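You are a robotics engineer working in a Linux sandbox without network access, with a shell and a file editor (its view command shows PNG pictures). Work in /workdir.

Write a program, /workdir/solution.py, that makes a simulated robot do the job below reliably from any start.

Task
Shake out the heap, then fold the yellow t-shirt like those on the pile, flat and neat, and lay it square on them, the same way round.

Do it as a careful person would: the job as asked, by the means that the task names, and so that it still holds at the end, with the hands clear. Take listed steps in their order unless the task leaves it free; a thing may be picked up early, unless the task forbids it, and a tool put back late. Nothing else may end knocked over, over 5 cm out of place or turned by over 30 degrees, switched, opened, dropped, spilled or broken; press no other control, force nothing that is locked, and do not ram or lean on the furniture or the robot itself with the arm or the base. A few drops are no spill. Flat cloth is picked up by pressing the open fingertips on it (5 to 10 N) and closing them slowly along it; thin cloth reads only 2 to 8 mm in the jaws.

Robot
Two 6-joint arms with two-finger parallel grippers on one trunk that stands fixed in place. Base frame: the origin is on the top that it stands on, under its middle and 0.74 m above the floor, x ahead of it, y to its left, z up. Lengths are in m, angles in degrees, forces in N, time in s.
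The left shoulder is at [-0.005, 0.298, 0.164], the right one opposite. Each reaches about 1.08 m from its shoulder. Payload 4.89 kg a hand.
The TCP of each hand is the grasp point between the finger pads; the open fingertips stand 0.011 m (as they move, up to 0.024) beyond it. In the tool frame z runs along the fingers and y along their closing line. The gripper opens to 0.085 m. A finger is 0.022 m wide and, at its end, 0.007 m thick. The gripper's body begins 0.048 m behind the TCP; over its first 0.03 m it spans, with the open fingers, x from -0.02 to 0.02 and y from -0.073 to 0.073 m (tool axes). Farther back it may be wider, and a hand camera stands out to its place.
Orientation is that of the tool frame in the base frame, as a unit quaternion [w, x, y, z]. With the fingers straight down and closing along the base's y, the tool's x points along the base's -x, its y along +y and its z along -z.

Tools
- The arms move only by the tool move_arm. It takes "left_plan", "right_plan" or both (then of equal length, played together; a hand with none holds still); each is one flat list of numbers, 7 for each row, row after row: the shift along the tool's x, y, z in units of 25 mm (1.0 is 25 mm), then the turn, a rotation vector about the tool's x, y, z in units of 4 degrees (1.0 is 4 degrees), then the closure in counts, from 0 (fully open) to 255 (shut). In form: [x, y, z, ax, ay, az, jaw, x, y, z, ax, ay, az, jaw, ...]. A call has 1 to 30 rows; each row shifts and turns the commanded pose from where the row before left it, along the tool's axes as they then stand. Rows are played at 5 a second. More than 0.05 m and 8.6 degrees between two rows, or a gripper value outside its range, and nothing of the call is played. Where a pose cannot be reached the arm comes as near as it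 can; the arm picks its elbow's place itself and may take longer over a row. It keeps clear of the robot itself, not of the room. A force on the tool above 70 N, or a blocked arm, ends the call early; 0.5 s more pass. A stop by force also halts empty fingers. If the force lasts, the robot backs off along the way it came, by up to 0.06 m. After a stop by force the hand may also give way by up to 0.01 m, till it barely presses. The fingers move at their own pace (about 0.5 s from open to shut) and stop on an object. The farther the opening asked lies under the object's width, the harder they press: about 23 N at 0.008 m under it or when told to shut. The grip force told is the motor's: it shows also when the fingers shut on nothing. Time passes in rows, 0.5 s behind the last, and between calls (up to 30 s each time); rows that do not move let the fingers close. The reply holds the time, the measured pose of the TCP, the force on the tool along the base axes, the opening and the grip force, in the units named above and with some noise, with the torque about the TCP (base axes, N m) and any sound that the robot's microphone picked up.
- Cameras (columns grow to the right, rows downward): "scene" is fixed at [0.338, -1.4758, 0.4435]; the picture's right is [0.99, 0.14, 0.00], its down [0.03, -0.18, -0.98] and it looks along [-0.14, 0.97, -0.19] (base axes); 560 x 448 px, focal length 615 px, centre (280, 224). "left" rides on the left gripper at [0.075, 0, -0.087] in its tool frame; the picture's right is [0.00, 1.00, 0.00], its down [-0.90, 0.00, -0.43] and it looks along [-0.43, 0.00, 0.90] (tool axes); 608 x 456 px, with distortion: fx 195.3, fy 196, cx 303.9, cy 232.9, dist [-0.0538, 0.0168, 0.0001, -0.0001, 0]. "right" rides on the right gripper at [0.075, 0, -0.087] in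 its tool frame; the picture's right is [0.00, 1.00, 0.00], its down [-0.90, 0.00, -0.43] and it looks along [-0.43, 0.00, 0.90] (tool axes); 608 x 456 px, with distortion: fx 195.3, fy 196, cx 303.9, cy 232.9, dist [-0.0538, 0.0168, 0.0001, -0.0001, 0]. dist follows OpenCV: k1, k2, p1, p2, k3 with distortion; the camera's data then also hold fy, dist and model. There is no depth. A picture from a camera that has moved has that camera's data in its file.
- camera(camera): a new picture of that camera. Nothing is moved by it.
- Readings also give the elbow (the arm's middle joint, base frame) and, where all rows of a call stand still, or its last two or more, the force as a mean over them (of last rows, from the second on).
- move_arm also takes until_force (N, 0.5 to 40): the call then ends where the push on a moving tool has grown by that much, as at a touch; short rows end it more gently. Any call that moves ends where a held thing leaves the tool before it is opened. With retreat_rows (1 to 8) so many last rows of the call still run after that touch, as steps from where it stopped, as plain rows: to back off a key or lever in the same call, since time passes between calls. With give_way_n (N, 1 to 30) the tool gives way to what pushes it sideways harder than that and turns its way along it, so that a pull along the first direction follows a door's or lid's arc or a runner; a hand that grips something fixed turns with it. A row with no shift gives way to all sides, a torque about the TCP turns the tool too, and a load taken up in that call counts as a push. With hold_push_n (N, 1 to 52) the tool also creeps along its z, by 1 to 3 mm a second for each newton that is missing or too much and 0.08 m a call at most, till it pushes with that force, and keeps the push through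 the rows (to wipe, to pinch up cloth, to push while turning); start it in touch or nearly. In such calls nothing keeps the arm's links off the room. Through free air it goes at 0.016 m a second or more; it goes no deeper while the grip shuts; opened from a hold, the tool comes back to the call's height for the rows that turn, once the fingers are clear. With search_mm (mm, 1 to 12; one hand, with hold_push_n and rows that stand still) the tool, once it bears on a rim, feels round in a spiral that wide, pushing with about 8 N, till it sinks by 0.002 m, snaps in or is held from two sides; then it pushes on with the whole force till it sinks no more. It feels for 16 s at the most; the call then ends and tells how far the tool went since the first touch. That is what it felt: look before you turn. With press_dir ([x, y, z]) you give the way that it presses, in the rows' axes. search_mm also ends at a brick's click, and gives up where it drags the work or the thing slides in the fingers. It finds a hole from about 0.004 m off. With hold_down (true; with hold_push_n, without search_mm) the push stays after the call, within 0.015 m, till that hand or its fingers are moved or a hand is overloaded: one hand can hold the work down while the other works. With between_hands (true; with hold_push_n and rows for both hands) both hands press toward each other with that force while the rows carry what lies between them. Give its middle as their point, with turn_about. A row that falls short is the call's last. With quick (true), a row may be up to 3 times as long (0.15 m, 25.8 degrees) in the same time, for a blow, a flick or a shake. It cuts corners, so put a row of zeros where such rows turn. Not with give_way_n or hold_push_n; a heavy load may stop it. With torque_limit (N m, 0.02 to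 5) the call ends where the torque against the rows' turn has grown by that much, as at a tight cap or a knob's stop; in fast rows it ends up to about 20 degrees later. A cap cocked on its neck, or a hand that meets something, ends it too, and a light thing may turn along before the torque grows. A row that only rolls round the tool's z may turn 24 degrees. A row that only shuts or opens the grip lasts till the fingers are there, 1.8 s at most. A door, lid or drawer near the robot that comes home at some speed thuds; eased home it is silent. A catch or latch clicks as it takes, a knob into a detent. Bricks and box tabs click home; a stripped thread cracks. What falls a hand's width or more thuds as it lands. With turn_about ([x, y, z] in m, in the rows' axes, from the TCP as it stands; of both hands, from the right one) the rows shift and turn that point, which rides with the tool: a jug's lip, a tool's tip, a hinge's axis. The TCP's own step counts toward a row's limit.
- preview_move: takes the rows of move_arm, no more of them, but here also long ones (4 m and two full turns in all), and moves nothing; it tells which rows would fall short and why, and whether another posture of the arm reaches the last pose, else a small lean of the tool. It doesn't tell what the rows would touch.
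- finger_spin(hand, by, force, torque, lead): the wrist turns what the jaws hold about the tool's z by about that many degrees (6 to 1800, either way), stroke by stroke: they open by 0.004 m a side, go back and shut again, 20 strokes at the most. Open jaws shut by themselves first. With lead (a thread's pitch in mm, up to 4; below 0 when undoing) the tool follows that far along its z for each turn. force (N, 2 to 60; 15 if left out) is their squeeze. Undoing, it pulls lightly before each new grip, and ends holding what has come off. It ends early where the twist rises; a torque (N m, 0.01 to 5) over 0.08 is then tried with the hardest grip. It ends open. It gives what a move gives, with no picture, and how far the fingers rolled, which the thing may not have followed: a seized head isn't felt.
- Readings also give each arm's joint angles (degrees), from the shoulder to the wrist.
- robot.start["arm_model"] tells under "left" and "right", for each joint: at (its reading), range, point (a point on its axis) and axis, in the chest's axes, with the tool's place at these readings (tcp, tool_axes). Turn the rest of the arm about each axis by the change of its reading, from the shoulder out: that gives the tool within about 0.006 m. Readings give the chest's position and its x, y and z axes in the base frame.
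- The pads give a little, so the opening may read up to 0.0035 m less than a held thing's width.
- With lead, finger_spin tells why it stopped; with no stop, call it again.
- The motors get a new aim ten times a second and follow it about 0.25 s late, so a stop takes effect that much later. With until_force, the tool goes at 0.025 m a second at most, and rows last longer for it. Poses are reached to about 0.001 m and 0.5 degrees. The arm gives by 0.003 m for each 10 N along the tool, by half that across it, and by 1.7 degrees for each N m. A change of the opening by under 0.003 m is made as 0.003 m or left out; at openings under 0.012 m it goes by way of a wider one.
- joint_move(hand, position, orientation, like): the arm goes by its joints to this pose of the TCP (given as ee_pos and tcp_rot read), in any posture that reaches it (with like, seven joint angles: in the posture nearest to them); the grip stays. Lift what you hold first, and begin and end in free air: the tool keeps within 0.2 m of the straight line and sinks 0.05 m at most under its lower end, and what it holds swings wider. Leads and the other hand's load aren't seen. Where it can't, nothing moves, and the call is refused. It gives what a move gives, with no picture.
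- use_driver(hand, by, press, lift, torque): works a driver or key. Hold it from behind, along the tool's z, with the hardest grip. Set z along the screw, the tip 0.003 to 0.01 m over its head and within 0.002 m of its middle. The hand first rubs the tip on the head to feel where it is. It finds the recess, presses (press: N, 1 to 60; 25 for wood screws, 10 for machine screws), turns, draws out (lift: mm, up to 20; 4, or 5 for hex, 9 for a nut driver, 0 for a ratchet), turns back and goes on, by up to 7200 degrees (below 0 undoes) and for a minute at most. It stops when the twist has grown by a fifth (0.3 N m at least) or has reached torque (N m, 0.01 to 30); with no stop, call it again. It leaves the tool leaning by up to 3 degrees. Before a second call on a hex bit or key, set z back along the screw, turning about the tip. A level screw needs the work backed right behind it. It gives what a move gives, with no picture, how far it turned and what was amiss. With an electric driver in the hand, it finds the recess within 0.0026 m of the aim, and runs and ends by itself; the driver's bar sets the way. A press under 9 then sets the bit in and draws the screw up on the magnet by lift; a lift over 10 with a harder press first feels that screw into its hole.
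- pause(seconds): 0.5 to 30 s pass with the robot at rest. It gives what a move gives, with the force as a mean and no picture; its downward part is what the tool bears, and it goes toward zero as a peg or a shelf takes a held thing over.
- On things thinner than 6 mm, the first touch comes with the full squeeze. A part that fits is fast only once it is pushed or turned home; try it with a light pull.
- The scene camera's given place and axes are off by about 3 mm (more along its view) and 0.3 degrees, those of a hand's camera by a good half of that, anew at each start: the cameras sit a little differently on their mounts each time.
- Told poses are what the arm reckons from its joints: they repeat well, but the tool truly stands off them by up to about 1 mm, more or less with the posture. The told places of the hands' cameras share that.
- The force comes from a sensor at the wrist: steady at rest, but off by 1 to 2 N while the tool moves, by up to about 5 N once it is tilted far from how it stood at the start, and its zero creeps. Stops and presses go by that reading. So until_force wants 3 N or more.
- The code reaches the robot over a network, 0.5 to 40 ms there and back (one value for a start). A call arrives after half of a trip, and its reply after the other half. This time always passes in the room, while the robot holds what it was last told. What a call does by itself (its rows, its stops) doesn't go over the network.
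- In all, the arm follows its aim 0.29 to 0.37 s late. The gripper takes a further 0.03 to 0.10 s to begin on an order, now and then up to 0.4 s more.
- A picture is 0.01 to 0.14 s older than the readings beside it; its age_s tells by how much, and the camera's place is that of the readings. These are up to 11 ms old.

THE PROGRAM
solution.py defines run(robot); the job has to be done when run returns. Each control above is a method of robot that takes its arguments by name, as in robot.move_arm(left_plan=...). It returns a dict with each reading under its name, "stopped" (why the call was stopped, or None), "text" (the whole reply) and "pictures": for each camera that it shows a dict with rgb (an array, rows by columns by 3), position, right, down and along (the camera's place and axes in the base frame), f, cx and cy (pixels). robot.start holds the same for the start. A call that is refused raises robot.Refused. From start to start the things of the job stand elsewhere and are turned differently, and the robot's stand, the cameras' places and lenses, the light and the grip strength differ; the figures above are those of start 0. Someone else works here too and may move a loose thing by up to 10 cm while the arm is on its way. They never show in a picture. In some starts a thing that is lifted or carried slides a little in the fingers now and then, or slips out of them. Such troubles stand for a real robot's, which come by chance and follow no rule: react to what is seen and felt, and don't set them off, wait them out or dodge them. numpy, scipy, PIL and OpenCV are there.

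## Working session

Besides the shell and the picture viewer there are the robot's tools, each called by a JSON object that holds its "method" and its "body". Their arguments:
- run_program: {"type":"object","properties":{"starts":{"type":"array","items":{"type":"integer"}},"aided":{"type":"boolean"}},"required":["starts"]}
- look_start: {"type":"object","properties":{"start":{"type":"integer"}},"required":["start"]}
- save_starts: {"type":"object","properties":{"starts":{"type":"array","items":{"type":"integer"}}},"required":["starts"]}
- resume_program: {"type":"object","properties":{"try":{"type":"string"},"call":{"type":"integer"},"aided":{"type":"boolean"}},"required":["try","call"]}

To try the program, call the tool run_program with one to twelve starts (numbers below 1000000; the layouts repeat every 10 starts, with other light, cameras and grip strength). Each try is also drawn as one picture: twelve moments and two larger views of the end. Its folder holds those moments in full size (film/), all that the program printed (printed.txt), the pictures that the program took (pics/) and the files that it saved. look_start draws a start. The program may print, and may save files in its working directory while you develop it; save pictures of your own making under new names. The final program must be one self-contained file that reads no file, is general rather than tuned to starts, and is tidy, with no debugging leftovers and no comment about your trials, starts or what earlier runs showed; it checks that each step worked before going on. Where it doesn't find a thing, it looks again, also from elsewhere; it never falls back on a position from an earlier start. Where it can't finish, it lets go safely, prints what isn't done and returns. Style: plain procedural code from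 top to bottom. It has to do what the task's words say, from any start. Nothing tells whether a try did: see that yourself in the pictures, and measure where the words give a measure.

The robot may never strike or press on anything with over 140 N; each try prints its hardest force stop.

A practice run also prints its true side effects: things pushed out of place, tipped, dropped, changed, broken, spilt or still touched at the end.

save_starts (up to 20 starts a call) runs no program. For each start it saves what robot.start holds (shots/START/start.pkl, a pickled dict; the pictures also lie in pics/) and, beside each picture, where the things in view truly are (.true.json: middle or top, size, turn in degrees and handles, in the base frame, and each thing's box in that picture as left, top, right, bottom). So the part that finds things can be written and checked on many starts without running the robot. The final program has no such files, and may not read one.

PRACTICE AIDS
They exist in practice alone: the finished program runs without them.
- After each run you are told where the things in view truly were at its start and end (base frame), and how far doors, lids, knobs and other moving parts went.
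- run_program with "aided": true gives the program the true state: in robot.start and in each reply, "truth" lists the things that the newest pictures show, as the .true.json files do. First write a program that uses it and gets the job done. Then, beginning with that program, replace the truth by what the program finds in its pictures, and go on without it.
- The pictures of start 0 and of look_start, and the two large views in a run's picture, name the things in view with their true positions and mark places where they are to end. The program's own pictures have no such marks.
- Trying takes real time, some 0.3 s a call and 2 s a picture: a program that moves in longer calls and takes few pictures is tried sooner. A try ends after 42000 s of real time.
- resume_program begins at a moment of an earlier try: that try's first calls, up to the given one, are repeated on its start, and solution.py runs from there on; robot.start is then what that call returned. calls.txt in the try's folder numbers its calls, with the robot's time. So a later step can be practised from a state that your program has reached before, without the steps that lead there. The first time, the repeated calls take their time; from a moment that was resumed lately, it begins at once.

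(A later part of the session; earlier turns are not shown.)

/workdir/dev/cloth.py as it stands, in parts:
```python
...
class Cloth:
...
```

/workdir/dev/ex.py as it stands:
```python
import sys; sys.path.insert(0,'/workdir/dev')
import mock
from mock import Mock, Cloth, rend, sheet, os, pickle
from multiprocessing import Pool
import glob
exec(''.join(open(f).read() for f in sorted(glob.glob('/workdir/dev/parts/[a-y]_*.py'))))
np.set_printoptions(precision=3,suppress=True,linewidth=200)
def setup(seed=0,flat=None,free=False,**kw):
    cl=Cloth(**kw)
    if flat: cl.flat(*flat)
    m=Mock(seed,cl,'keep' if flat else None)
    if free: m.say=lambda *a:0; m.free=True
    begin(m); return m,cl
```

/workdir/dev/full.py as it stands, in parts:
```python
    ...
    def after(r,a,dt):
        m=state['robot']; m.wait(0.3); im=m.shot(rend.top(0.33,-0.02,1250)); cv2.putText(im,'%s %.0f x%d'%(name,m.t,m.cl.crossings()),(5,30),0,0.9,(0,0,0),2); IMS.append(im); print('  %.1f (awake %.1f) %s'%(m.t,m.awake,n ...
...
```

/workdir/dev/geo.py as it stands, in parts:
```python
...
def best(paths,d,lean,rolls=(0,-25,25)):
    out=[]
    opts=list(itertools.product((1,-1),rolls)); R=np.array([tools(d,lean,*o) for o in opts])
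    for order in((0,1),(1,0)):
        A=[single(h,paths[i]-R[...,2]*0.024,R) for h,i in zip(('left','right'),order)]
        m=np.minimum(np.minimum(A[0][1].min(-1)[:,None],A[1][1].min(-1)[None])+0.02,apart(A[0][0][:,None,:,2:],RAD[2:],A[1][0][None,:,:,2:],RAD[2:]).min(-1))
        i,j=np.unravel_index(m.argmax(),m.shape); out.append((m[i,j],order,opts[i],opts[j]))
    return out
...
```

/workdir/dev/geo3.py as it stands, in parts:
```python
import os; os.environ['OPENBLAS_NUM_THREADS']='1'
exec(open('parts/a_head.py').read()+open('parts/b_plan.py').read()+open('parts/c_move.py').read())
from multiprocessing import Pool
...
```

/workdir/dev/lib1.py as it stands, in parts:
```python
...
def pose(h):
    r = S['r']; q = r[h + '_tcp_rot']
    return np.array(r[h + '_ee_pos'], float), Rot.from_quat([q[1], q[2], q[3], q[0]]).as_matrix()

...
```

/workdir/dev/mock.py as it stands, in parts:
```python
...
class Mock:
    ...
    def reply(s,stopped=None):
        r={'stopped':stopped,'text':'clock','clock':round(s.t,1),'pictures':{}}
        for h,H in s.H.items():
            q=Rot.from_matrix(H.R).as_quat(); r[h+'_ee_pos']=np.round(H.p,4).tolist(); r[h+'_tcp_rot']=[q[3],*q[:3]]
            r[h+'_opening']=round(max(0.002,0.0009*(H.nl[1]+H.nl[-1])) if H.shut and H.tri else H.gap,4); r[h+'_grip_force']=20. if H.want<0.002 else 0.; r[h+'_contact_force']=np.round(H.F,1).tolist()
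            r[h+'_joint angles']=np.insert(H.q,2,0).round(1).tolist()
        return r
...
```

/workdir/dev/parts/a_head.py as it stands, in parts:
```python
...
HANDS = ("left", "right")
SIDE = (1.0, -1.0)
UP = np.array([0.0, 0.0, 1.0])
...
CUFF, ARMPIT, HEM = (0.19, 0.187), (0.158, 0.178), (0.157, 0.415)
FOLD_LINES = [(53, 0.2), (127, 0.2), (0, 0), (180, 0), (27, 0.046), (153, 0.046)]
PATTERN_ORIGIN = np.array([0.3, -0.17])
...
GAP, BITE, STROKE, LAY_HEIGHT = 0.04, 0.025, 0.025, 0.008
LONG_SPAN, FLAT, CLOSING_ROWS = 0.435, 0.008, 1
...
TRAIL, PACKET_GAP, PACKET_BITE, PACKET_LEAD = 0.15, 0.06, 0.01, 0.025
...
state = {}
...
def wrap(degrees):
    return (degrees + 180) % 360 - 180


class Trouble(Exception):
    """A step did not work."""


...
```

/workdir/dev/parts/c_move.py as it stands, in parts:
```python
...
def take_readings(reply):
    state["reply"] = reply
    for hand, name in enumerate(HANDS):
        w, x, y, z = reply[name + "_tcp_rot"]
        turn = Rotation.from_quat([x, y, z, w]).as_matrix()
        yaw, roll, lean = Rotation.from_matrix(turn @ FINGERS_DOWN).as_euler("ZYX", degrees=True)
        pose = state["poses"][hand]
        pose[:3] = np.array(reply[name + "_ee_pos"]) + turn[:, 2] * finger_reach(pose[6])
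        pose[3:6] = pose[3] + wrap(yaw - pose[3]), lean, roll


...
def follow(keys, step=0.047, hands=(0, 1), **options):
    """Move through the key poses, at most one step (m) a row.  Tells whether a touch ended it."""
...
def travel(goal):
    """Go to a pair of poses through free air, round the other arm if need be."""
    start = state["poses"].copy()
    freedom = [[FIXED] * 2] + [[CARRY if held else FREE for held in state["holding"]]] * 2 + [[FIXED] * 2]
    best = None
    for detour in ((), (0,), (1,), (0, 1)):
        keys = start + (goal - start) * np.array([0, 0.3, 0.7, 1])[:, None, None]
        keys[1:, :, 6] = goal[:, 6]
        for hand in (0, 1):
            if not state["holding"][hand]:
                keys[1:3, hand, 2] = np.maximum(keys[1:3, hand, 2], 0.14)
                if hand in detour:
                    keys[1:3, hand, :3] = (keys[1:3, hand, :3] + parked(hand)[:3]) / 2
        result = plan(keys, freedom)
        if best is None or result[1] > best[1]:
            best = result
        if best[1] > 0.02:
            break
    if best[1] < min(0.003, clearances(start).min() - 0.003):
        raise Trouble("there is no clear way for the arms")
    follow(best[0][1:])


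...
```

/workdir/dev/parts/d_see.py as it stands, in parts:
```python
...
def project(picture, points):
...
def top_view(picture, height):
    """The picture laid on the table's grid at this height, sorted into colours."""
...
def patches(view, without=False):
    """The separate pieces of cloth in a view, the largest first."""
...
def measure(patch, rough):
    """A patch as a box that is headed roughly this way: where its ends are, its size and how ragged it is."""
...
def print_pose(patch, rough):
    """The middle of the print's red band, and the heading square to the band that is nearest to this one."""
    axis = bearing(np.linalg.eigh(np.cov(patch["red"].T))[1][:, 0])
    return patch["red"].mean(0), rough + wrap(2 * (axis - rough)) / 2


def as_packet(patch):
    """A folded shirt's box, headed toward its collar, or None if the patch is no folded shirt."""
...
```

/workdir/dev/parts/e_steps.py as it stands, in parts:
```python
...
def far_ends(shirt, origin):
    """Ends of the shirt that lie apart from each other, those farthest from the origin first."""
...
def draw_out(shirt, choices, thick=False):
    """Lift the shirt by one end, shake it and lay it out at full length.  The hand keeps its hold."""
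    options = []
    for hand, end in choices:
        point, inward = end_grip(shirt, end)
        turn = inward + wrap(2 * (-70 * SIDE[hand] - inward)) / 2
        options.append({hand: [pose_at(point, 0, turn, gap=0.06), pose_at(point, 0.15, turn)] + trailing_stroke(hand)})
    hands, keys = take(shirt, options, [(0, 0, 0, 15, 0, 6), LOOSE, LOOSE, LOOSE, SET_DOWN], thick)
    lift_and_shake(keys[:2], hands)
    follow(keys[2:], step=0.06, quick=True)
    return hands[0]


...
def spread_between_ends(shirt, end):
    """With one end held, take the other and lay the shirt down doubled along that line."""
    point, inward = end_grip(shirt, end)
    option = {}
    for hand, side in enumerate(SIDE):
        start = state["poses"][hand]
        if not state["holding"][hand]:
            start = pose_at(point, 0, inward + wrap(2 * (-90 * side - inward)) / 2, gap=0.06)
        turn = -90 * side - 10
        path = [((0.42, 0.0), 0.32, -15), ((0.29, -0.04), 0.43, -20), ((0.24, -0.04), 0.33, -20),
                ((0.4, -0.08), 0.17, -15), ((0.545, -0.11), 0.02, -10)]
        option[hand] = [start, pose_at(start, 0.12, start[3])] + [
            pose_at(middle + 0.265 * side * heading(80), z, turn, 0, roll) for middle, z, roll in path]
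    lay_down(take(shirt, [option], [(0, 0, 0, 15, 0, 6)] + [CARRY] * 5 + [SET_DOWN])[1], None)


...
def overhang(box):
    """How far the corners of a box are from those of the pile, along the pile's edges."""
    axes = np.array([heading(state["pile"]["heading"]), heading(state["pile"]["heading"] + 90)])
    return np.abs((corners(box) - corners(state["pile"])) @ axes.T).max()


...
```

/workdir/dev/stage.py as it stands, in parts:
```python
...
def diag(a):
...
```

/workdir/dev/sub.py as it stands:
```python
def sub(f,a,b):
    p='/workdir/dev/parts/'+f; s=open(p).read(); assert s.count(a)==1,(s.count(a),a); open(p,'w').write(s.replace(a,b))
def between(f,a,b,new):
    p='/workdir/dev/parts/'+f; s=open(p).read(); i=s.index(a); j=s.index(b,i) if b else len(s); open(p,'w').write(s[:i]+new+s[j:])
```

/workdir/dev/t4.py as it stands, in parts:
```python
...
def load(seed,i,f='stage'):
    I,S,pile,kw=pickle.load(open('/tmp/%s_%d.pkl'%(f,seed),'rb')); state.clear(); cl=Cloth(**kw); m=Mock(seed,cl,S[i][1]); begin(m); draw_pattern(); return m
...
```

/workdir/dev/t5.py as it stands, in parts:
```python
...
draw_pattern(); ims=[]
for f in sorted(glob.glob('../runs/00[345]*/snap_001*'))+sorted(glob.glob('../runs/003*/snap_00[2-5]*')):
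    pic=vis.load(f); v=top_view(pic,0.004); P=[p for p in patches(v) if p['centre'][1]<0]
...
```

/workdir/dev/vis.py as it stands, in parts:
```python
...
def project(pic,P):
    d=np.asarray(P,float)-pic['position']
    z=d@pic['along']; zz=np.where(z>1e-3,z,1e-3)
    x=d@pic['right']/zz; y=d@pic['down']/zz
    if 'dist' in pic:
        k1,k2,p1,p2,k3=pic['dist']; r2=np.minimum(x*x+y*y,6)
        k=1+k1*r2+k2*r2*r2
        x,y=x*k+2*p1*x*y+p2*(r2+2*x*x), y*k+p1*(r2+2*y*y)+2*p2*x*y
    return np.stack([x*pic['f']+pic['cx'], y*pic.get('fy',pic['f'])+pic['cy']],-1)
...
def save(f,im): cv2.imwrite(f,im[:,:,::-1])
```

```bash
cd /workdir/dev; python - <<'EOF'
from sub import *
sub('a_head.py','(27, 0.046), (153, 0.046)]','(27, 0.046), (153, 0.046), (-90, -0.11)]')
EOF
cat > z_log.py <<'EOF'


# ================================================================ practice log (not part of the program)
import os, pickle, time
np.set_printoptions(precision=3, suppress=True, linewidth=250)
G = globals(); LOG = dict(n=0, t0=time.time(), where=[], folded=False)
class TimeUp(BaseException): pass
def hours(): return (time.time() - LOG['t0']) / 3600
def say(*a): print('%6.1f %5.0f #%-3d' % (state['reply']['clock'], hours() * 3600, LOG['n']), *a, flush=True)
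class Logged:
    def __init__(s, robot): s.r, s.start, s.Refused = robot, robot.start, robot.Refused
    def camera(s, camera, tag=None):
        r = s.r.camera(camera=camera); LOG['n'] += 1; pic = dict(r['pictures'][camera]); tag = tag or LOG['where'][-1]
        pic['png'] = cv2.imencode('.png', pic.pop('rgb')[:, :, ::-1])[1]
        pickle.dump(dict(pic=pic, truth=r.get('truth'), clock=state['reply']['clock'], poses=state['poses'].copy(), where=list(LOG['where']), pile=state.get('pile')), open('log_%03d_%s_%s.pkl' % (LOG['n'], tag, camera), 'wb'))
        if tag in ('look', 'end'):
            for t in r.get('truth') or []: say('   truth', {k: v for k, v in t.items() if k != 'corners'})
        return r
    def move_arm(s, **k):
        r = s.r.move_arm(**k); LOG['n'] += 1; state['reply'] = r; w = LOG['where']
        extra = [l for l in r['text'].split('\n') if not l.startswith(('clock', 'left_', 'right_', 'chest', 'head pan')) and 'joints allow' not in l]
        busy = any(state['holding']) or w[-1:] in (['pinch'], ['let_go'])
        if busy or extra: say('   ', '/'.join(w[-2:]), len(k.get('left_plan', k.get('right_plan'))) // 7, *['| %s %s F %s %.4f' % (h[0], r[h + '_ee_pos'], r[h + '_contact_force'], r[h + '_opening']) for h in HANDS if h + '_plan' in k], *extra)
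        if busy:
            for c in ['scene'] * (w[-1] != 'pinch') + [h for h in HANDS if h + '_plan' in k]: s.camera(c, 'x-' + w[-1])
        return r
def traced(name, before=None, after=None):
    f = G[name]
    def g(*a, **k):
        if before: before(*a)
        LOG['where'].append(name)
        try: r = f(*a, **k)
        except Trouble as e:
            say(name, 'TROUBLE', e); raise
        finally: LOG['where'].pop()
        if after: after(r, *a)
        return r
    G[name] = g
def cap(limit, name):
    def before(*a):
        if hours() > limit and not any(state['holding']): raise TimeUp(name)
        say('>>', name, *[np.round(x, 3).tolist() for x in a if isinstance(x, (int, np.ndarray))])
    return before
def rounded(box): return {k: np.round(v, 3).tolist() for k, v in box.items() if k != 'print'}
for name in ('look', 'pinch', 'let_go', 'still_there', 'lay_down', 'lift_and_shake', 'travel', 'take'): traced(name)
for name in ('draw_out', 'spread_between_ends', 'lay_sideways'): traced(name, cap(SPREAD_HOURS, name))
for name in ('fold_over', 'draw_onto_pile', 'shift_on_pile'): traced(name, cap(FOLD_HOURS, name))
traced('recognise', None, lambda r, p, f: say('   fit', r[0], '%.1f mm' % (r[1] * 1000), 'red', len(p['red']), 'area %.4f' % p['area']))
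traced('find_pile', None, lambda r: say('   pile', rounded(state['pile'])))
traced('packet_on_pile', None, lambda r, p: say('   on pile', rounded(r[1]), 'overhang %.3f' % overhang(r[1])))
traced('fold_in_half', lambda s, strip: say('   strip', rounded(strip)))
traced('neat_packet', None, lambda r, s: as_packet(s) and say('   packet', rounded(as_packet(s)), bool(r)))
traced('far_ends', None, lambda r, s, o: say('   span %.3f' % np.linalg.norm(r[0] - o)))
job = run
def run(robot):
    here = os.getcwd(); number = int(here.split('start')[-1]) if 'start' in here else 0
    chosen = variant(number); G.update(chosen); print(chosen); logged = Logged(robot)
    try: job(logged)
    except TimeUp as e: print('TIME UP before', e)
    logged.camera('scene', 'end'); logged.camera('left', 'end'); say('end')
EOF
cat > z_a.py <<'EOF'


# ================================================================ practice settings (not part of the program)
SPREAD_HOURS, FOLD_HOURS = 2.9, 3.9
def variant(number):
    k = number % 12
    gap, bite = [(0.04, 0.025), (0.03, 0.03), (0.04, 0.042)][k % 3]
    return dict(GAP=gap, BITE=bite, STROKE=[0.025, 0.0][k // 3 % 2], CLOSING_ROWS=[1, 3][k // 6], PACKET_BITE=[0.01, 0.033][k % 2])
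def is_flat(shirt, pose, error):
    return error < (0.007 if state['side_lays'] < 2 else 0.013 if hours() < 2.3 else 0.02)
def check(good, otherwise):
    if not good:
        say('CHECK FAILED', otherwise)
        if 'side' not in otherwise: raise Trouble(otherwise)
strict_packet = neat_packet
def neat_packet(shirt):
    packet = strict_packet(shirt)
    if not packet and 'not folded neatly' in state['undone'] and len(shirt['red']) > 200 and shirt['area'] < 0.06:
        middle, axis = print_pose(shirt, -75); packet = measure(shirt, axis); packet['print'] = middle, axis; say('LENIENT PACKET', rounded(packet))
    return packet
strict_shift = shift_on_pile
def shift_on_pile(patch, box):
    if LOG['folded']: raise TimeUp('second shift')
    LOG['folded'] = True; strict_shift(patch, box)
strict_on_pile = packet_on_pile
def packet_on_pile(packet):
    try: return strict_on_pile(packet)
    except Trouble as e: raise TimeUp(str(e))
EOF
cat > build.sh <<'EOF'
#!/bin/sh
# build.sh [settings]: the program, with the practice log if settings are named
cd /workdir/dev; cat parts/[a-f]_*.py > ../solution.py
[ -n "$1" ] && cat $1 z_log.py >> ../solution.py
wc -l ../solution.py
EOF
chmod +x build.sh; ./build.sh z_a.py
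cat > smoke.py <<'EOF'
"""smoke.py seed...: the built solution.py on the offline cloth"""
import mock,sys,os,io,contextlib,traceback,time,numpy as np
from multiprocessing import Pool
def one(seed):
    d='/tmp/smoke/start%d'%seed; os.system('rm -rf %s; mkdir -p %s'%(d,d)); os.chdir(d); g={}; exec(open('/workdir/solution.py').read(),g); t=time.time()
    m=mock.Mock(seed,mock.Cloth(h=0.016,dt=0.001,B=4e-6),slip=float(os.environ.get('SLIP',0))); g['PATIENCE']=int(os.environ.get('PATIENCE',300))
    with open('printed.txt','w') as out, contextlib.redirect_stdout(out):
        try: g['run'](m)
        except Exception: traceback.print_exc(file=out)
        print('t=%.0f awake %.0f cpu %.0f'%(m.t,m.awake,time.time()-t))
if __name__=='__main__': Pool(2).map(one,[int(a) for a in sys.argv[1:]],1)
EOF
time PATIENCE=200 python smoke.py 0 1; grep -v "   [a-z_/]* [0-9]* |" /tmp/smoke/start[01]/printed.txt | grep -v truth | cut -d: -f2- | cut -c1-220
```

```text
1093 ../solution.py
{'GAP': 0.04, 'BITE': 0.025, 'STROKE': 0.025, 'CLOSING_ROWS': 1, 'PACKET_BITE': 0.01}
   2.6     4 #2      pile {'heading': 4.573, 'back': [0.022, 0.191], 'length': 0.207, 'width': 0.17, 'centre': [0.125, 0.2], 'ragged': 0.001, 'fill': 0.975}
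   5.4     7 #4      fit [ 0.135 -0.018 57.773] 111.3 mm red 182 area 0.0306
   5.4     8 #4      fit [  0.04   -0.128 105.073 126.121   0.154] 63.0 mm red 182 area 0.0306
   5.4     8 #4      span 0.112
   5.4     8 #4   >> draw_out
  26.9    35 #25     span 0.384
  29.7    38 #28  >> draw_out
  46.4    60 #47     span 0.450
  46.4    60 #47  >> spread_between_ends [0.374, 0.044]
  70.8    83 #78     fit [  0.417  -0.111 175.488] 56.2 mm red 0 area 0.0593
  70.8    85 #78     fit [   0.808   -0.243  330.25  -104.218   -0.2  ] 20.0 mm red 0 area 0.0593
  70.8    85 #78     span 0.234
  70.8    85 #78  >> draw_out
      !! t=85.9 reach left (np.float64(0.518), array([  28.,   81.,    2.,  -27.,   55., -117.]), array([ 0.46, -0.11,  0.55]))
      !! t=85.9 wall left fore
      !! t=86.3 table left upper
  98.1   118 #99     span 0.403
 100.9   120 #102 >> draw_out
      !! t=102.7 reach left (np.float64(0.062), array([ -48.,  -46.,  152.,  125.,   64., -175.]), array([0.4 , 0.43, 0.18]))
      !! t=122.3 reach left (np.float64(0.075), array([ -39.,  -19.,  112.,   93.,   90., -175.]), array([0.42, 0.54, 0.3 ]))
      !! t=134.5 reach left (np.float64(0.028), array([  36.,  -13.,  116.,  120.,  135., -175.]), array([0.43, 0.2 , 0.35]))
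 139.6   162 #126    span 0.382
 142.4   165 #129 >> draw_out
      !! t=154.0 reach left (np.float64(0.003), array([  42.,   20.,  110.,  130.,   90., -175.]), array([ 0.38, -0.04,  0.07]))
      !! t=166.3 reach left (np.float64(0.073), array([  42.,   18.,  108.,  126.,   90., -175.]), array([ 0.38, -0.04,  0.09]))
      !! t=174.5 wall left fore
      !! t=174.9 table left upper
 186.5   227 #154    span 0.385
 186.5   227 #154 >> spread_between_ends [0.402, 0.018]
      !! t=194.6 reach left (np.float64(0.058), array([ -36.,  -36.,  155.,  143.,   56., -175.]), array([0.44, 0.36, 0.18]))
      !! t=218.5 reach left (np.float64(0.006), array([  -9.,  -36.,  106.,   73.,   62., -175.]), array([0.32, 0.21, 0.43]))
Not done: the shirt is not spread out, not folded and not on the pile
 234.5   302 #197 end
t=235 awake 194 cpu 302
{'GAP': 0.03, 'BITE': 0.03, 'STROKE': 0.025, 'CLOSING_ROWS': 1, 'PACKET_BITE': 0.033}
   2.6     4 #2      pile {'heading': -21.038, 'back': [0.019, 0.236], 'length': 0.208, 'width': 0.172, 'centre': [0.117, 0.199], 'ragged': 0.0, 'fill': 0.968}
   5.4     6 #4      fit [ 0.103 -0.061 58.951] 102.8 mm red 0 area 0.0330
   5.4     8 #4      fit [  0.144  -0.381 309.024  34.98    0.117] 59.4 mm red 0 area 0.0330
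   5.4     8 #4      span 0.121
   5.4     8 #4   >> draw_out
  26.8    34 #25     span 0.332
  29.7    37 #28  >> draw_out
  46.3    62 #47     span 0.373
  49.2    64 #50  >> draw_out
  65.8    87 #69     span 0.374
  65.8    87 #69  >> spread_between_ends [0.508, 0.03]
  89.3   122 #100    fit [  0.373  -0.234 223.213] 60.3 mm red 0 area 0.0663
  89.3   123 #100    fit [ 0.641  0.094 80.562 -0.162 -0.001] 7.9 mm red 0 area 0.0663
  89.3   123 #100    span 0.231
  89.3   123 #100 >> draw_out
      !! t=101.1 reach left (np.float64(0.418), array([  28.,   73.,    2.,  -17.,   54., -118.]), array([ 0.46, -0.11,  0.55]))
      !! t=101.1 wall left fore
      !! t=101.5 table left upper
 113.3   152 #119    span 0.409
 116.2   156 #122 >> draw_out
      !! t=117.9 reach left (np.float64(0.062), array([ -49.,  -47.,  152.,  123.,   63., -175.]), array([0.39, 0.43, 0.18]))
      !! t=137.5 reach left (np.float64(0.075), array([ -39.,  -19.,  112.,   93.,   90., -175.]), array([0.42, 0.54, 0.3 ]))
      !! t=149.7 reach left (np.float64(0.028), array([  36.,  -13.,  116.,  120.,  135., -175.]), array([0.43, 0.2 , 0.35]))
 154.8   200 #146    span 0.356
 157.7   203 #149 >> draw_out
      !! t=169.2 reach left (np.float64(0.024), array([  38.,   28.,   98.,  125.,   90., -175.]), array([ 0.47, -0.06,  0.07]))
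      !! t=181.5 reach left (np.float64(0.082), array([  38.,   26.,   96.,  122.,   90., -175.]), array([ 0.47, -0.06,  0.09]))
      !! t=189.7 wall left fore
      !! t=190.1 table left upper
 201.7   264 #174    span 0.351
 201.7   264 #174 >> spread_between_ends [0.51, 0.054]
      !! t=209.8 reach left (np.float64(0.054), array([ -36.,  -36.,  155.,  143.,   56., -175.]), array([0.44, 0.36, 0.18]))
      !! t=230.0 reach left (np.float64(0.046), array([   1.,  -30.,  103.,   72.,   62., -175.]), array([0.31, 0.17, 0.43]))
Not done: the shirt is not spread out, not folded and not on the pile
 245.5   339 #213 end
t=246 awake 222 cpu 339
real	5m40.746s
user	10m22.342s
sys	0m8.694s
```

```bash
cd /workdir/dev; sed -n 1,75p /tmp/smoke/start0/printed.txt | grep -v truth | cut -c1-200
```

```text
{'GAP': 0.04, 'BITE': 0.025, 'STROKE': 0.025, 'CLOSING_ROWS': 1, 'PACKET_BITE': 0.01}
   2.6     4 #2      pile {'heading': 4.573, 'back': [0.022, 0.191], 'length': 0.207, 'width': 0.17, 'centre': [0.125, 0.2], 'ragged': 0.001, 'fill': 0.975}
   5.4     7 #4      fit [ 0.135 -0.018 57.773] 111.3 mm red 182 area 0.0306
   5.4     8 #4      fit [  0.04   -0.128 105.073 126.121   0.154] 63.0 mm red 182 area 0.0306
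   5.4     8 #4      span 0.112
   5.4     8 #4   >> draw_out
   9.7    13 #7       take/pinch 3 | l [0.1902, -0.0991, 0.0537] F [0.0, 0.0, 0.0] 0.0600
  12.1    16 #9       take/pinch 1 | l [0.1903, -0.0992, 0.0223] F [0.0, 0.0, 12.9] 0.0600
  14.2    19 #11      take/pinch 3 | l [0.1903, -0.0992, 0.0243] F [0.6, 0.0, 6.8] 0.0054
  17.8    25 #13      draw_out/lift_and_shake 14 | l [0.45, -0.1316, 0.5803] F [0.8, -0.1, -1.1] 0.0054 | r [0.17, -0.84, 0.3724] F [0.0, 0.0, 0.0] 0.0400
  21.4    31 #17      draw_out 13 | l [0.45, 0.4041, 0.0489] F [0.6, -0.3, -0.1] 0.0054 | r [0.17, -0.84, 0.3724] F [0.0, 0.0, 0.0] 0.0400
  26.9    34 #21      look/travel 23 | l [0.45, 0.4042, 0.0488] F [0.5, -0.4, -0.1] 0.0054 | r [0.4921, 0.1477, 0.4184] F [0.0, 0.0, 0.0] 0.0850
  26.9    35 #25     span 0.384
  29.7    38 #26      let_go 6 | l [0.45, 0.4129, 0.1479] F [0.0, 0.0, 0.0] 0.0213
  29.7    38 #28  >> draw_out
  34.3    42 #31      take/pinch 4 | r [0.3266, 0.0559, 0.0196] F [0.0, 0.0, 3.2] 0.0600
  35.3    44 #33      take/pinch 1 | r [0.3265, 0.056, 0.025] F [-0.1, 0.1, 0.1] 0.0027
  38.7    51 #35      draw_out/lift_and_shake 13 | l [0.42, 0.54, 0.3024] F [0.0, 0.0, 0.0] 0.0400 | r [0.45, 0.1316, 0.5803] F [-0.0, -0.3, -1.0] 0.0027
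  42.3    57 #39      draw_out 13 | l [0.42, 0.54, 0.3024] F [0.0, 0.0, 0.0] 0.0400 | r [0.45, -0.4041, 0.049] F [-0.0, 0.1, -0.1] 0.0027
  46.4    59 #43      look/travel 16 | l [0.4921, -0.1477, 0.4184] F [0.0, 0.0, 0.0] 0.0850 | r [0.45, -0.4042, 0.0489] F [-0.0, 0.1, -0.1] 0.0027
  46.4    60 #47     span 0.450
  46.4    60 #47  >> spread_between_ends [0.374, 0.044]
  49.9    61 #48      take/travel 13 | l [0.3876, 0.029, 0.0988] F [0.0, 0.0, 0.0] 0.0600 | r [0.45, -0.4042, 0.0489] F [-0.0, 0.1, -0.1] 0.0027
  51.7    62 #53      take/pinch 4 | l [0.3874, 0.0293, 0.0205] F [0.0, 0.0, 6.1] 0.0600
  52.7    64 #55      take/pinch 1 | l [0.3875, 0.0293, 0.025] F [0.2, -0.2, 0.3] 0.0072
  55.6    68 #57      spread_between_ends/lay_down 10 | l [0.3293, 0.1821, 0.4525] F [-0.1, -0.5, -0.4] 0.0072 | r [0.256, -0.2675, 0.4494] F [0.1, 0.5, -0.4] 0.0027
  58.4    71 #61      spread_between_ends/lay_down 2 | l [0.3373, 0.229, 0.4527] F [-0.5, -3.0, -0.5] 0.0072 | r [0.2475, -0.3145, 0.4496] F [0.5, 3.0, -0.4] 0.0027
  60.5    74 #65      lay_down/lift_and_shake 6 | l [0.3375, 0.2291, 0.4524] F [-0.5, -3.0, -0.5] 0.0072 | r [0.2476, -0.3146, 0.4493] F [0.5, 3.0, -0.4] 0.0027
  64.5    78 #69      spread_between_ends/lay_down 15 | l [0.5916, 0.1551, 0.0439] F [-0.4, -2.5, -0.1] 0.0072 | r [0.4991, -0.3774, 0.0434] F [0.5, 2.6, -0.1] 0.0027
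  67.3    81 #73      lay_down/let_go 6 | l [0.5932, 0.1636, 0.1429] F [0.0, 0.0, 0.0] 0.0233 | r [0.4997, -0.3909, 0.1415] F [0.0, 0.0, 0.0] 0.0187
  70.8    83 #78     fit [  0.417  -0.111 175.488] 56.2 mm red 0 area 0.0593
  70.8    85 #78     fit [   0.808   -0.243  330.25  -104.218   -0.2  ] 20.0 mm red 0 area 0.0593
  70.8    85 #78     span 0.234
  70.8    85 #78  >> draw_out
  75.9    88 #81      take/pinch 3 | l [0.5099, -0.3373, 0.054] F [0.0, 0.0, 0.0] 0.0600
  78.3    88 #83      take/pinch 1 | l [0.5099, -0.3373, 0.0198] F [0.0, 0.0, 16.2] 0.0600
  80.4    90 #85      take/pinch 3 | l [0.5098, -0.3372, 0.0245] F [0.1, 0.0, 15.5] 0.0036
  85.3    97 #87      draw_out/lift_and_shake 20 | l [0.4531, -0.1331, 0.5822] F [0.1, 0.1, -1.0] 0.0036 | r [0.42, -0.54, 0.3024] F [0.0, 0.0, 0.0] 0.0400
      !! t=85.9 reach left (np.float64(0.518), array([  28.,   81.,    2.,  -27.,   55., -117.]), array([ 0.46, -0.11,  0.55]))
      !! t=85.9 wall left fore
      !! t=86.3 table left upper
  94.0   112 #91      draw_out 30 | l [0.4506, 0.4032, 0.0491] F [0.1, -0.4, -0.4] 0.0036 | r [0.42, -0.54, 0.3024] F [0.0, 0.0, 0.0] 0.0400
  98.1   117 #95      look/travel 16 | l [0.4506, 0.4033, 0.049] F [0.1, -0.3, -0.3] 0.0036 | r [0.4922, 0.1477, 0.4184] F [0.0, 0.0, 0.0] 0.0850
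  98.1   118 #99     span 0.403
 100.9   120 #100     let_go 6 | l [0.452, 0.4101, 0.1485] F [0.0, 0.0, 0.0] 0.0197
 100.9   120 #102 >> draw_out
      !! t=102.7 reach left (np.float64(0.062), array([ -48.,  -46.,  152.,  125.,   64., -175.]), array([0.4 , 0.43, 0.18]))
 112.5   122 #106     take/pinch 4 | r [0.4799, 0.018, 0.0205] F [0.0, 0.0, 5.8] 0.0600
 113.5   124 #108     take/pinch 1 | r [0.4799, 0.018, 0.025] F [-0.0, 0.3, 0.3] 0.0054
 120.7   135 #110     draw_out/lift_and_shake 27 | l [0.42, 0.54, 0.3024] F [0.0, 0.0, 0.0] 0.0400 | r [0.45, 0.1316, 0.5803] F [0.5, -0.5, -0.8] 0.0054
      !! t=122.3 reach left (np.float64(0.075), array([ -39.,  -19.,  112.,   93.,   90., -175.]), array([0.42, 0.54, 0.3 ]))
 128.5   146 #114     draw_out 30 | l [0.42, 0.54, 0.3023] F [0.0, 0.0, 0.0] 0.0400 | r [0.45, -0.4041, 0.049] F [0.1, 0.4, 0.1] 0.0054
 134.1   154 #118     look/travel 23 | l [0.4305, 0.2176, 0.3464] F [0.0, 0.0, 0.0] 0.0850 | r [0.45, -0.4042, 0.0489] F [0.2, 0.4, 0.1] 0.0054
      !! t=134.5 reach left (np.float64(0.028), array([  36.,  -13.,  116.,  120.,  135., -175.]), array([0.43, 0.2 , 0.35]))
 139.6   160 #122     look/travel 23 | l [0.4911, -0.1428, 0.4174] F [0.0, 0.0, 0.0] 0.0850 | r [0.45, -0.4041, 0.049] F [0.2, 0.4, 0.1] 0.0054
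 139.6   162 #126    span 0.382
 142.4   165 #127     let_go 6 | r [0.45, -0.4128, 0.1481] F [0.0, 0.0, 0.0] 0.0213
 142.4   165 #129 >> draw_out
      !! t=154.0 reach left (np.float64(0.003), array([  42.,   20.,  110.,  130.,   90., -175.]), array([ 0.38, -0.04,  0.07]))
 155.9   181 #132     take/pinch 23 | l [0.3796, -0.0436, 0.0632] F [0.0, 0.0, 0.0] 0.0600
 163.1   189 #134     take/pinch 23 | l [0.3796, -0.0436, 0.0187] F [0.0, 0.0, 0.1] 0.0600
 164.1   191 #136     take/pinch 1 | l [0.3796, -0.0435, 0.025] F [-0.1, -0.1, 0.2] 0.0054
      !! t=166.3 reach left (np.float64(0.073), array([  42.,   18.,  108.,  126.,   90., -175.]), array([ 0.38, -0.04,  0.09]))
 168.6   196 #138     draw_out/lift_and_shake 18 | l [0.3796, -0.0438, 0.1358] F [0.1, -0.3, -0.3] 0.0054 | r [0.42, -0.54, 0.3024] F [0.0, 0.0, 0.0] 0.0400
 173.7   204 #142     draw_out/lift_and_shake 17 | l [0.45, -0.1316, 0.5803] F [0.0, 0.1, -0.7] 0.0054 | r [0.42, -0.54, 0.3024] F [0.0, 0.0, 0.0] 0.0400
      !! t=174.5 wall left fore
      !! t=174.9 table left upper
 182.4   220 #146     draw_out 30 | l [0.45, 0.4041, 0.049] F [-0.1, -0.2, -0.1] 0.0054 | r [0.42, -0.54, 0.3024] F [0.0, 0.0, 0.0] 0.0400
```

```bash
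cd /workdir/dev; python - <<'EOF'
import pickle,glob,numpy as np
np.set_printoptions(precision=3,suppress=True,linewidth=200)
for f in sorted(glob.glob('/tmp/smoke/start0/log_*'))[52:68]:
    d=pickle.load(open(f,'rb')); print(f[-30:],d['clock'],d['poses'][0],d['poses'][1])
EOF
```

```text
e/start0/log_078_look_left.pkl 70.8 [ 0.461 -0.1    0.41  -0.026 -0.     1.751  0.085] [ 0.42  -0.54   0.28  25.014  0.001 -0.004  0.04 ]
0/log_080_still_there_left.pkl 74.4 [  0.51   -0.338   0.13  109.396   0.002   1.315   0.06 ] [ 0.42  -0.54   0.28  24.99  -0.001  0.003  0.04 ]
tart0/log_082_x-pinch_left.pkl 75.9 [  0.51   -0.338   0.13  109.396   0.002   1.315   0.06 ] [ 0.42  -0.54   0.28  24.99  -0.001  0.003  0.04 ]
tart0/log_084_x-pinch_left.pkl 78.3 [  0.51   -0.338   0.035 109.426   0.      1.315   0.06 ] [ 0.42  -0.54   0.28  24.99  -0.001  0.003  0.04 ]
tart0/log_086_x-pinch_left.pkl 80.4 [  0.51   -0.338   0.001 109.405  -0.      1.316   0.   ] [ 0.42  -0.54   0.28  24.99  -0.001  0.003  0.04 ]
088_x-lift_and_shake_scene.pkl 85.3 [  0.51   -0.338   0.    109.405  -0.      1.316   0.   ] [ 0.42  -0.54   0.28  24.99  -0.001  0.003  0.04 ]
_089_x-lift_and_shake_left.pkl 85.3 [  0.51   -0.338   0.    109.405  -0.      1.316   0.   ] [ 0.42  -0.54   0.28  24.99  -0.001  0.003  0.04 ]
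090_x-lift_and_shake_right.pkl 85.3 [  0.51   -0.338   0.    109.405  -0.      1.316   0.   ] [ 0.42  -0.54   0.28  24.99  -0.001  0.003  0.04 ]
0/log_092_x-draw_out_scene.pkl 94.0 [  0.45   -0.149   0.565 268.68   -7.373 -43.015   0.   ] [ 0.42 -0.54  0.28 25.   -0.    0.    0.04]
t0/log_093_x-draw_out_left.pkl 94.0 [  0.45   -0.149   0.565 268.68   -7.373 -43.015   0.   ] [ 0.42 -0.54  0.28 25.   -0.    0.    0.04]
0/log_094_x-draw_out_right.pkl 94.0 [  0.45   -0.149   0.565 268.68   -7.373 -43.015   0.   ] [ 0.42 -0.54  0.28 25.   -0.    0.    0.04]
rt0/log_096_x-travel_scene.pkl 98.1 [  0.45    0.4     0.025 269.774  -1.512  -7.858   0.   ] [ 0.42  -0.54   0.28  25.    -0.     0.     0.085]
art0/log_097_x-travel_left.pkl 98.1 [  0.45    0.4     0.025 269.774  -1.512  -7.858   0.   ] [ 0.42  -0.54   0.28  25.    -0.     0.     0.085]
rt0/log_098_x-travel_right.pkl 98.1 [  0.45    0.4     0.025 269.774  -1.512  -7.858   0.   ] [ 0.42  -0.54   0.28  25.    -0.     0.     0.085]
/start0/log_099_look_right.pkl 98.1 [  0.45    0.4     0.025 269.775  -1.51   -7.855   0.   ] [ 0.492  0.148  0.408 -0.027  0.721  0.035  0.085]
rt0/log_101_x-let_go_scene.pkl 100.9 [  0.45    0.4     0.025 269.775  -1.51   -7.855   0.02 ] [ 0.492  0.148  0.408 -0.027  0.721  0.035  0.085]
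```

```bash
cd /workdir/dev; python - <<'EOF'
from sub import *
sub('a_head.py','''class Trouble(Exception):''','''def nearest_way(axis, rough):
    """Of the two headings along an axis, the one that is nearer to the rough one."""
    return rough + wrap(2 * (axis - rough)) / 2


class Trouble(Exception):''')
sub('e_steps.py','turn = inward + wrap(2 * (-70 * SIDE[hand] - inward)) / 2','turn = nearest_way(inward, -70 * SIDE[hand])')
sub('e_steps.py','inward + wrap(2 * (-90 * side - inward)) / 2','nearest_way(inward, -90 * side)')
sub('d_see.py','rough + wrap(2 * (axis - rough)) / 2','nearest_way(axis, rough)')
sub('c_move.py','''        pose[3:6] = pose[3] + wrap(yaw - pose[3]), lean, roll
''','''        joints = reply[name + "_joint angles"]
        twist = SIDE[hand] * (joints[6] - joints[0])
        pose[3:6] = twist + wrap(yaw - twist), lean, roll
''')
sub('c_move.py','    follow(best[0][1:])\n','    follow(best[0][1:], step=0.07, quick=True)\n')
EOF
python t5.py; grep -h "SHORT" ../runs/006*/printed.txt | head -20; python - <<'EOF'
import pickle,glob,numpy as np
from scipy.spatial.transform import Rotation as R
w=[]
for f in glob.glob('/workdir/runs/00*/snap*pkl'):
    r=pickle.load(open(f,'rb'))['r']
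    for h,s in(('left',1),('right',-1)):
        q=r[h+'_tcp_rot']; j=r[h+'_joint angles']; yaw=R.from_matrix(R.from_quat([*q[1:],q[0]]).as_matrix()@np.diag([-1,1,-1.])).as_euler('ZYX',degrees=True)[0]
        w.append((s*(j[6]-j[0])-yaw+180)%360-180)
print(np.percentile(w,[0,1,50,99,100]))
EOF
```

```text
../runs/003_start0/snap_001_left.pkl [0.308 0.101 0.508] True 0.031348 0 [ 0.049 -0.257  0.    19.213  0.     0.41   0.06 ] True 0.5 2.2
../runs/004_start2/snap_001_left.pkl [ 0.137 -0.173  0.279] True 0.031316 0 [ 0.056 -0.242  0.     4.476  0.     0.     0.06 ] True 0.3 1.9
../runs/004_start9/snap_001_left.pkl [ 0.126 -0.162  0.283] True 0.030716 0 [   0.08    -0.284    0.    -132.756    0.      -5.171    0.06 ] True 0.6 2.2
../runs/005_start2/snap_001_left.pkl [ 0.091 -0.211  0.248] True 0.033464 0 [ 0.06  -0.239  0.     2.106  0.     0.     0.06 ] True 0.4 1.9
../runs/005_start5/snap_001_left.pkl [ 0.09  -0.21   0.248] True 0.032548 0 [ 0.06  -0.239  0.     3.847  0.     0.     0.06 ] True 0.3 2.1
../runs/005_start7/snap_001_left.pkl [ 0.062 -0.202  0.249] True 0.031636 0 [   0.075   -0.283    0.    -136.114    0.      -5.259    0.06 ] True 0.6 2.0
../runs/005_start9/snap_001_left.pkl [ 0.062 -0.202  0.248] True 0.030987999999999998 0 [   0.082   -0.283    0.    -131.225    0.      -4.814    0.06 ] True 0.6 2.1
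../runs/003_start0/snap_002_left.pkl [0.249 0.15  0.311] False 0.035036 0 [   0.041   -0.282    0.    -143.123    0.      -6.748    0.06 ] True 0.6 2.0
../runs/003_start0/snap_003_left.pkl [ 0.248 -0.001  0.311] True 0.033748 0 [ 0.041 -0.261  0.    15.495  0.     0.293  0.06 ] True 0.3 1.7
../runs/003_start0/snap_004_left.pkl [ 0.317 -0.149  0.361] True 0.031184 0 [ 0.04  -0.244  0.     5.33   0.     0.     0.06 ] True 0.3 1.8
../runs/003_start0/snap_005_left.pkl [0.379 0.301 0.556] True 0.03286 0 [ 0.047 -0.265  0.    22.003  0.     0.177  0.06 ] True 0.8 2.1
   SHORT right 0.012 [0.45 0.15 0.6 ] [29.1, 9.4, 0.0, 66.7, 109.4, 44.2, -46.3]
   SHORT left 0.015 [0.36 0.04 0.5 ] [28.6, -7.5, 0.0, 79.2, 80.2, 73.7, -60.7]
   SHORT right 0.019 [ 0.36 -0.2   0.5 ] [2.5, -19.0, 0.0, 86.3, 66.9, 70.8, -87.2]
   SHORT left 0.011 [0.36 0.04 0.5 ] [25.5, -8.7, 0.0, 80.7, 80.1, 71.7, -62.8]
   SHORT right 0.01 [ 0.36 -0.2   0.5 ] [2.2, -20.5, 0.0, 86.8, 66.7, 70.7, -87.3]
   SHORT right 0.01 [0.45 0.15 0.6 ] [29.5, 8.0, 0.0, 69.0, 111.9, 44.8, -45.2]
   SHORT right 0.013 [ 0.36 -0.28  0.48] [-15.8, -25.2, 0.0, 91.6, 60.2, 70.6, -106.6]
   SHORT left 0.012 [0.36 0.04 0.5 ] [26.0, -8.4, 0.0, 80.5, 80.1, 72.3, -62.3]
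   SHORT left 0.118 [0.518 0.033 0.029] [25.0, 17.6, 0.0, 100.0, 118.1, 86.9, -46.0]
   SHORT right 0.134 [0.467 0.031 0.029] [27.7, 12.5, 0.0, 108.7, 121.1, 88.9, 53.7]
   SHORT left 0.106 [0.518 0.033 0.015] [24.2, 19.2, 0.0, 102.4, 122.0, 84.9, -47.3]
   SHORT right 0.136 [0.467 0.031 0.015] [28.2, 14.3, 0.0, 107.9, 120.1, 90.1, 55.1]
   SHORT left 0.021 [0.518 0.033 0.08 ] [25.7, 21.2, 0.0, 103.0, 124.9, 87.3, -44.0]
   SHORT right 0.086 [0.467 0.031 0.08 ] [28.4, 14.5, 0.0, 108.7, 122.8, 89.2, 54.9]
   SHORT left 0.066 [0.518 0.033 0.032] [25.5, 21.3, 0.0, 103.0, 124.9, 87.1, -44.0]
   SHORT right 0.116 [0.467 0.031 0.032] [28.5, 14.0, 0.0, 109.3, 123.7, 89.2, 54.8]
   SHORT left 0.06 [0.518 0.033 0.018] [25.1, 22.8, 0.0, 104.5, 128.1, 85.3, -44.4]
   SHORT right 0.122 [0.467 0.031 0.018] [28.7, 15.0, 0.0, 108.8, 123.2, 89.6, 55.2]
   SHORT left 0.102 [ 0.374 -0.341  0.04 ] [56.6, 45.5, 0.0, 56.7, 103.5, 89.3, 0.7]
   SHORT right 0.088 [ 0.329 -0.375  0.04 ] [-23.7, -30.9, 0.0, 144.6, 112.7, 88.2, -53.2]Traceback (most recent call last):
  File "<stdin>", line 7, in <module>
KeyError: 'left_tcp_rot'
```

```bash
cd /workdir/dev; python - <<'EOF'
import pickle,glob,numpy as np,vis,cv2
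from scipy.spatial.transform import Rotation as R
w=[]
for f in glob.glob('/workdir/runs/006*/snap*pkl'):
    r=pickle.load(open(f,'rb'))['r']
    for h,s in(('left',1),('right',-1)):
        q=r[h+'_tcp_rot']; j=r[h+'_joint angles']; yaw=R.from_matrix(R.from_quat([*q[1:],q[0]]).as_matrix()@np.diag([-1,1,-1.])).as_euler('ZYX',degrees=True)[0]
        w.append((s*(j[6]-j[0])-yaw+180)%360-180)
print(np.percentile(w,[0,1,50,99,100]))
for k in (12,16): print(pickle.load(open(glob.glob(f'/workdir/runs/006_start{k}/snap_001*')[0],'rb'))['r']['shirt'])
ims=[]
for f,k in(('../runs/005_start2/snap_001_left.pkl',12),('../runs/005_start7/snap_001_left.pkl',17)):
    pic=vis.load(f); t=pickle.load(open(glob.glob(f'/workdir/runs/006_start{k}/snap_001*')[0],'rb'))['r']['shirt']; im=cv2.resize(pic['rgb'],None,fx=3,fy=3,interpolation=cv2.INTER_CUBIC)
    for p,n in zip(t['own_corners']+[t['neck']],['H0','H1','S0','S1','N']):
        c=tuple((vis.project(pic,p)*3+1).astype(int).tolist()); cv2.circle(im,c,4,(255,0,255),-1); cv2.putText(im,n+' %.3f'%p[2],c,0,0.7,(255,0,255),2)
    ims.append(im[0:800,500:1350])
vis.save('/tmp/a.png',np.concatenate(ims,1))
EOF
```

```text
[-1.53645267e+01 -1.50930921e+01  1.04731500e-02  1.28387271e+01
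  1.30001019e+01]
{'name': 'yellow t-shirt', 'centre': [0.166, -0.209, 0.03], 'corners': [[0.17, -0.314, 0.003], [0.258, -0.209, 0.007], [0.193, -0.104, 0.03], [0.043, -0.23, 0.023]], 'top_z': 0.097, 'own_corners': [[0.203, -0.225, 0.001], [0.151, -0.228, 0.001], [0.053, -0.229, 0.001], [0.206, -0.15, 0.001]], 'lies_open': 0.2, 'neck': [0.147, -0.223, 0.046]}
{'name': 'yellow t-shirt', 'centre': [0.137, -0.201, 0.03], 'corners': [[0.136, -0.309, 0.011], [0.251, -0.161, 0.008], [0.155, -0.105, 0.003], [0.048, -0.215, 0.009]], 'top_z': 0.098, 'own_corners': [[0.145, -0.272, 0.002], [0.139, -0.217, 0.001], [0.239, -0.165, 0.001], [0.062, -0.261, 0.001]], 'lies_open': 0.2, 'neck': [0.164, -0.114, 0.004]}
```

View /tmp/a.png

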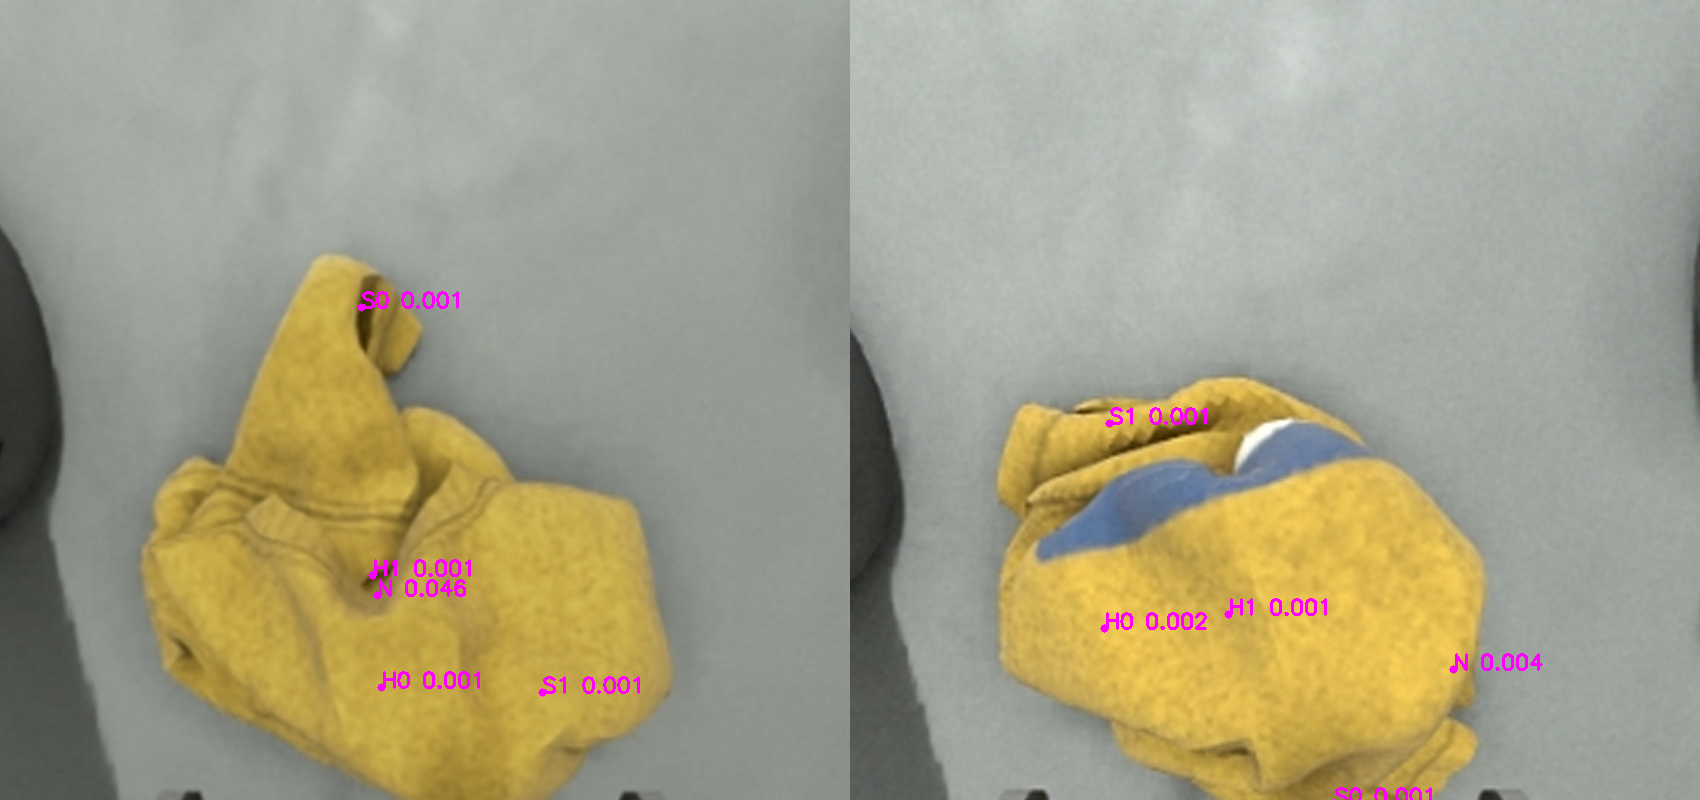

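```bash
cd /workdir/dev; cat > t7.py <<'EOF'
from ex import *
import vis
for f in sorted(glob.glob('../runs/00[345]*/snap_001*'))+sorted(glob.glob('../runs/003*/snap_00[345]*'))+glob.glob('../runs/004*/snap_002*'):
    pic=vis.load(f); P=[p for p in patches(top_view(pic,0.004)) if p['centre'][1]<0]
    if not P: continue
    P=P[0]; E=far_ends(P,P['centre'])[:4]; print(f[8:28],pic['position'],*['%s %.3f %d %d |'%(e,np.linalg.norm(e-P['centre']),*[(np.linalg.norm(P['points']-e,axis=1)<r).sum() for r in(0.04,0.06)]) for e in E])
EOF
python t7.py
```

```text
003_start0/snap_001_ [0.308 0.101 0.508] [ 0.03  -0.264] 0.127 421 836 | [ 0.194 -0.118] 0.116 522 1113 | [ 0.112 -0.336] 0.116 392 883 | [ 0.238 -0.162] 0.108 562 1254 |
004_start2/snap_001_ [ 0.137 -0.173  0.279] [ 0.036 -0.244] 0.129 397 728 | [ 0.196 -0.1  ] 0.120 456 957 | [ 0.144 -0.326] 0.112 480 1025 | [ 0.26  -0.168] 0.109 491 1072 |
004_start9/snap_001_ [ 0.126 -0.162  0.283] [ 0.066 -0.298] 0.122 442 949 | [ 0.226 -0.116] 0.121 497 1071 | [ 0.154 -0.318] 0.113 401 866 | [ 0.154 -0.106] 0.100 526 1207 |
005_start2/snap_001_ [ 0.091 -0.211  0.248] [ 0.04 -0.24] 0.133 389 686 | [ 0.2   -0.094] 0.121 469 989 | [ 0.27 -0.15] 0.118 520 1087 | [ 0.15  -0.324] 0.114 566 1177 |
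005_start5/snap_001_ [ 0.09  -0.21   0.248] [ 0.04 -0.24] 0.131 395 695 | [ 0.206 -0.098] 0.119 482 1028 | [ 0.268 -0.152] 0.117 510 1058 | [ 0.15  -0.322] 0.113 561 1167 |
005_start7/snap_001_ [ 0.062 -0.202  0.249] [ 0.06  -0.296] 0.126 424 901 | [ 0.23  -0.116] 0.122 514 1068 | [ 0.156 -0.318] 0.112 474 973 | [ 0.048 -0.224] 0.102 457 1008 |
005_start9/snap_001_ [ 0.062 -0.202  0.248] [ 0.068 -0.298] 0.124 434 935 | [ 0.214 -0.102] 0.121 457 990 | [ 0.252 -0.152] 0.114 477 1077 | [ 0.164 -0.314] 0.109 455 966 |
003_start0/snap_003_ [ 0.248 -0.001  0.311] [ 0.022 -0.266] 0.132 416 829 | [ 0.11 -0.35] 0.126 357 759 | [ 0.198 -0.116] 0.124 498 1078 | [ 0.174 -0.34 ] 0.113 493 1091 |
003_start0/snap_004_ [ 0.317 -0.149  0.361] [ 0.02  -0.246] 0.134 352 684 | [ 0.186 -0.104] 0.118 489 1018 | [ 0.134 -0.324] 0.109 549 1097 | [ 0.232 -0.148] 0.106 550 1246 |
003_start0/snap_005_ [0.379 0.301 0.556] [ 0.028 -0.272] 0.128 430 856 | [ 0.114 -0.354] 0.128 349 739 | [ 0.194 -0.12 ] 0.120 539 1152 | [ 0.24  -0.164] 0.113 566 1239 |
004_start9/snap_002_ [ 0.126 -0.162  0.282] [ 0.066 -0.298] 0.122 437 942 | [ 0.228 -0.118] 0.120 514 1078 | [ 0.154 -0.318] 0.113 397 863 | [ 0.164 -0.106] 0.101 578 1247 |
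004_start2/snap_002_ [ 0.137 -0.173  0.28 ] [ 0.036 -0.246] 0.129 396 733 | [ 0.202 -0.102] 0.120 458 961 | [ 0.13  -0.324] 0.113 476 971 | [ 0.254 -0.158] 0.109 511 1135 |
```

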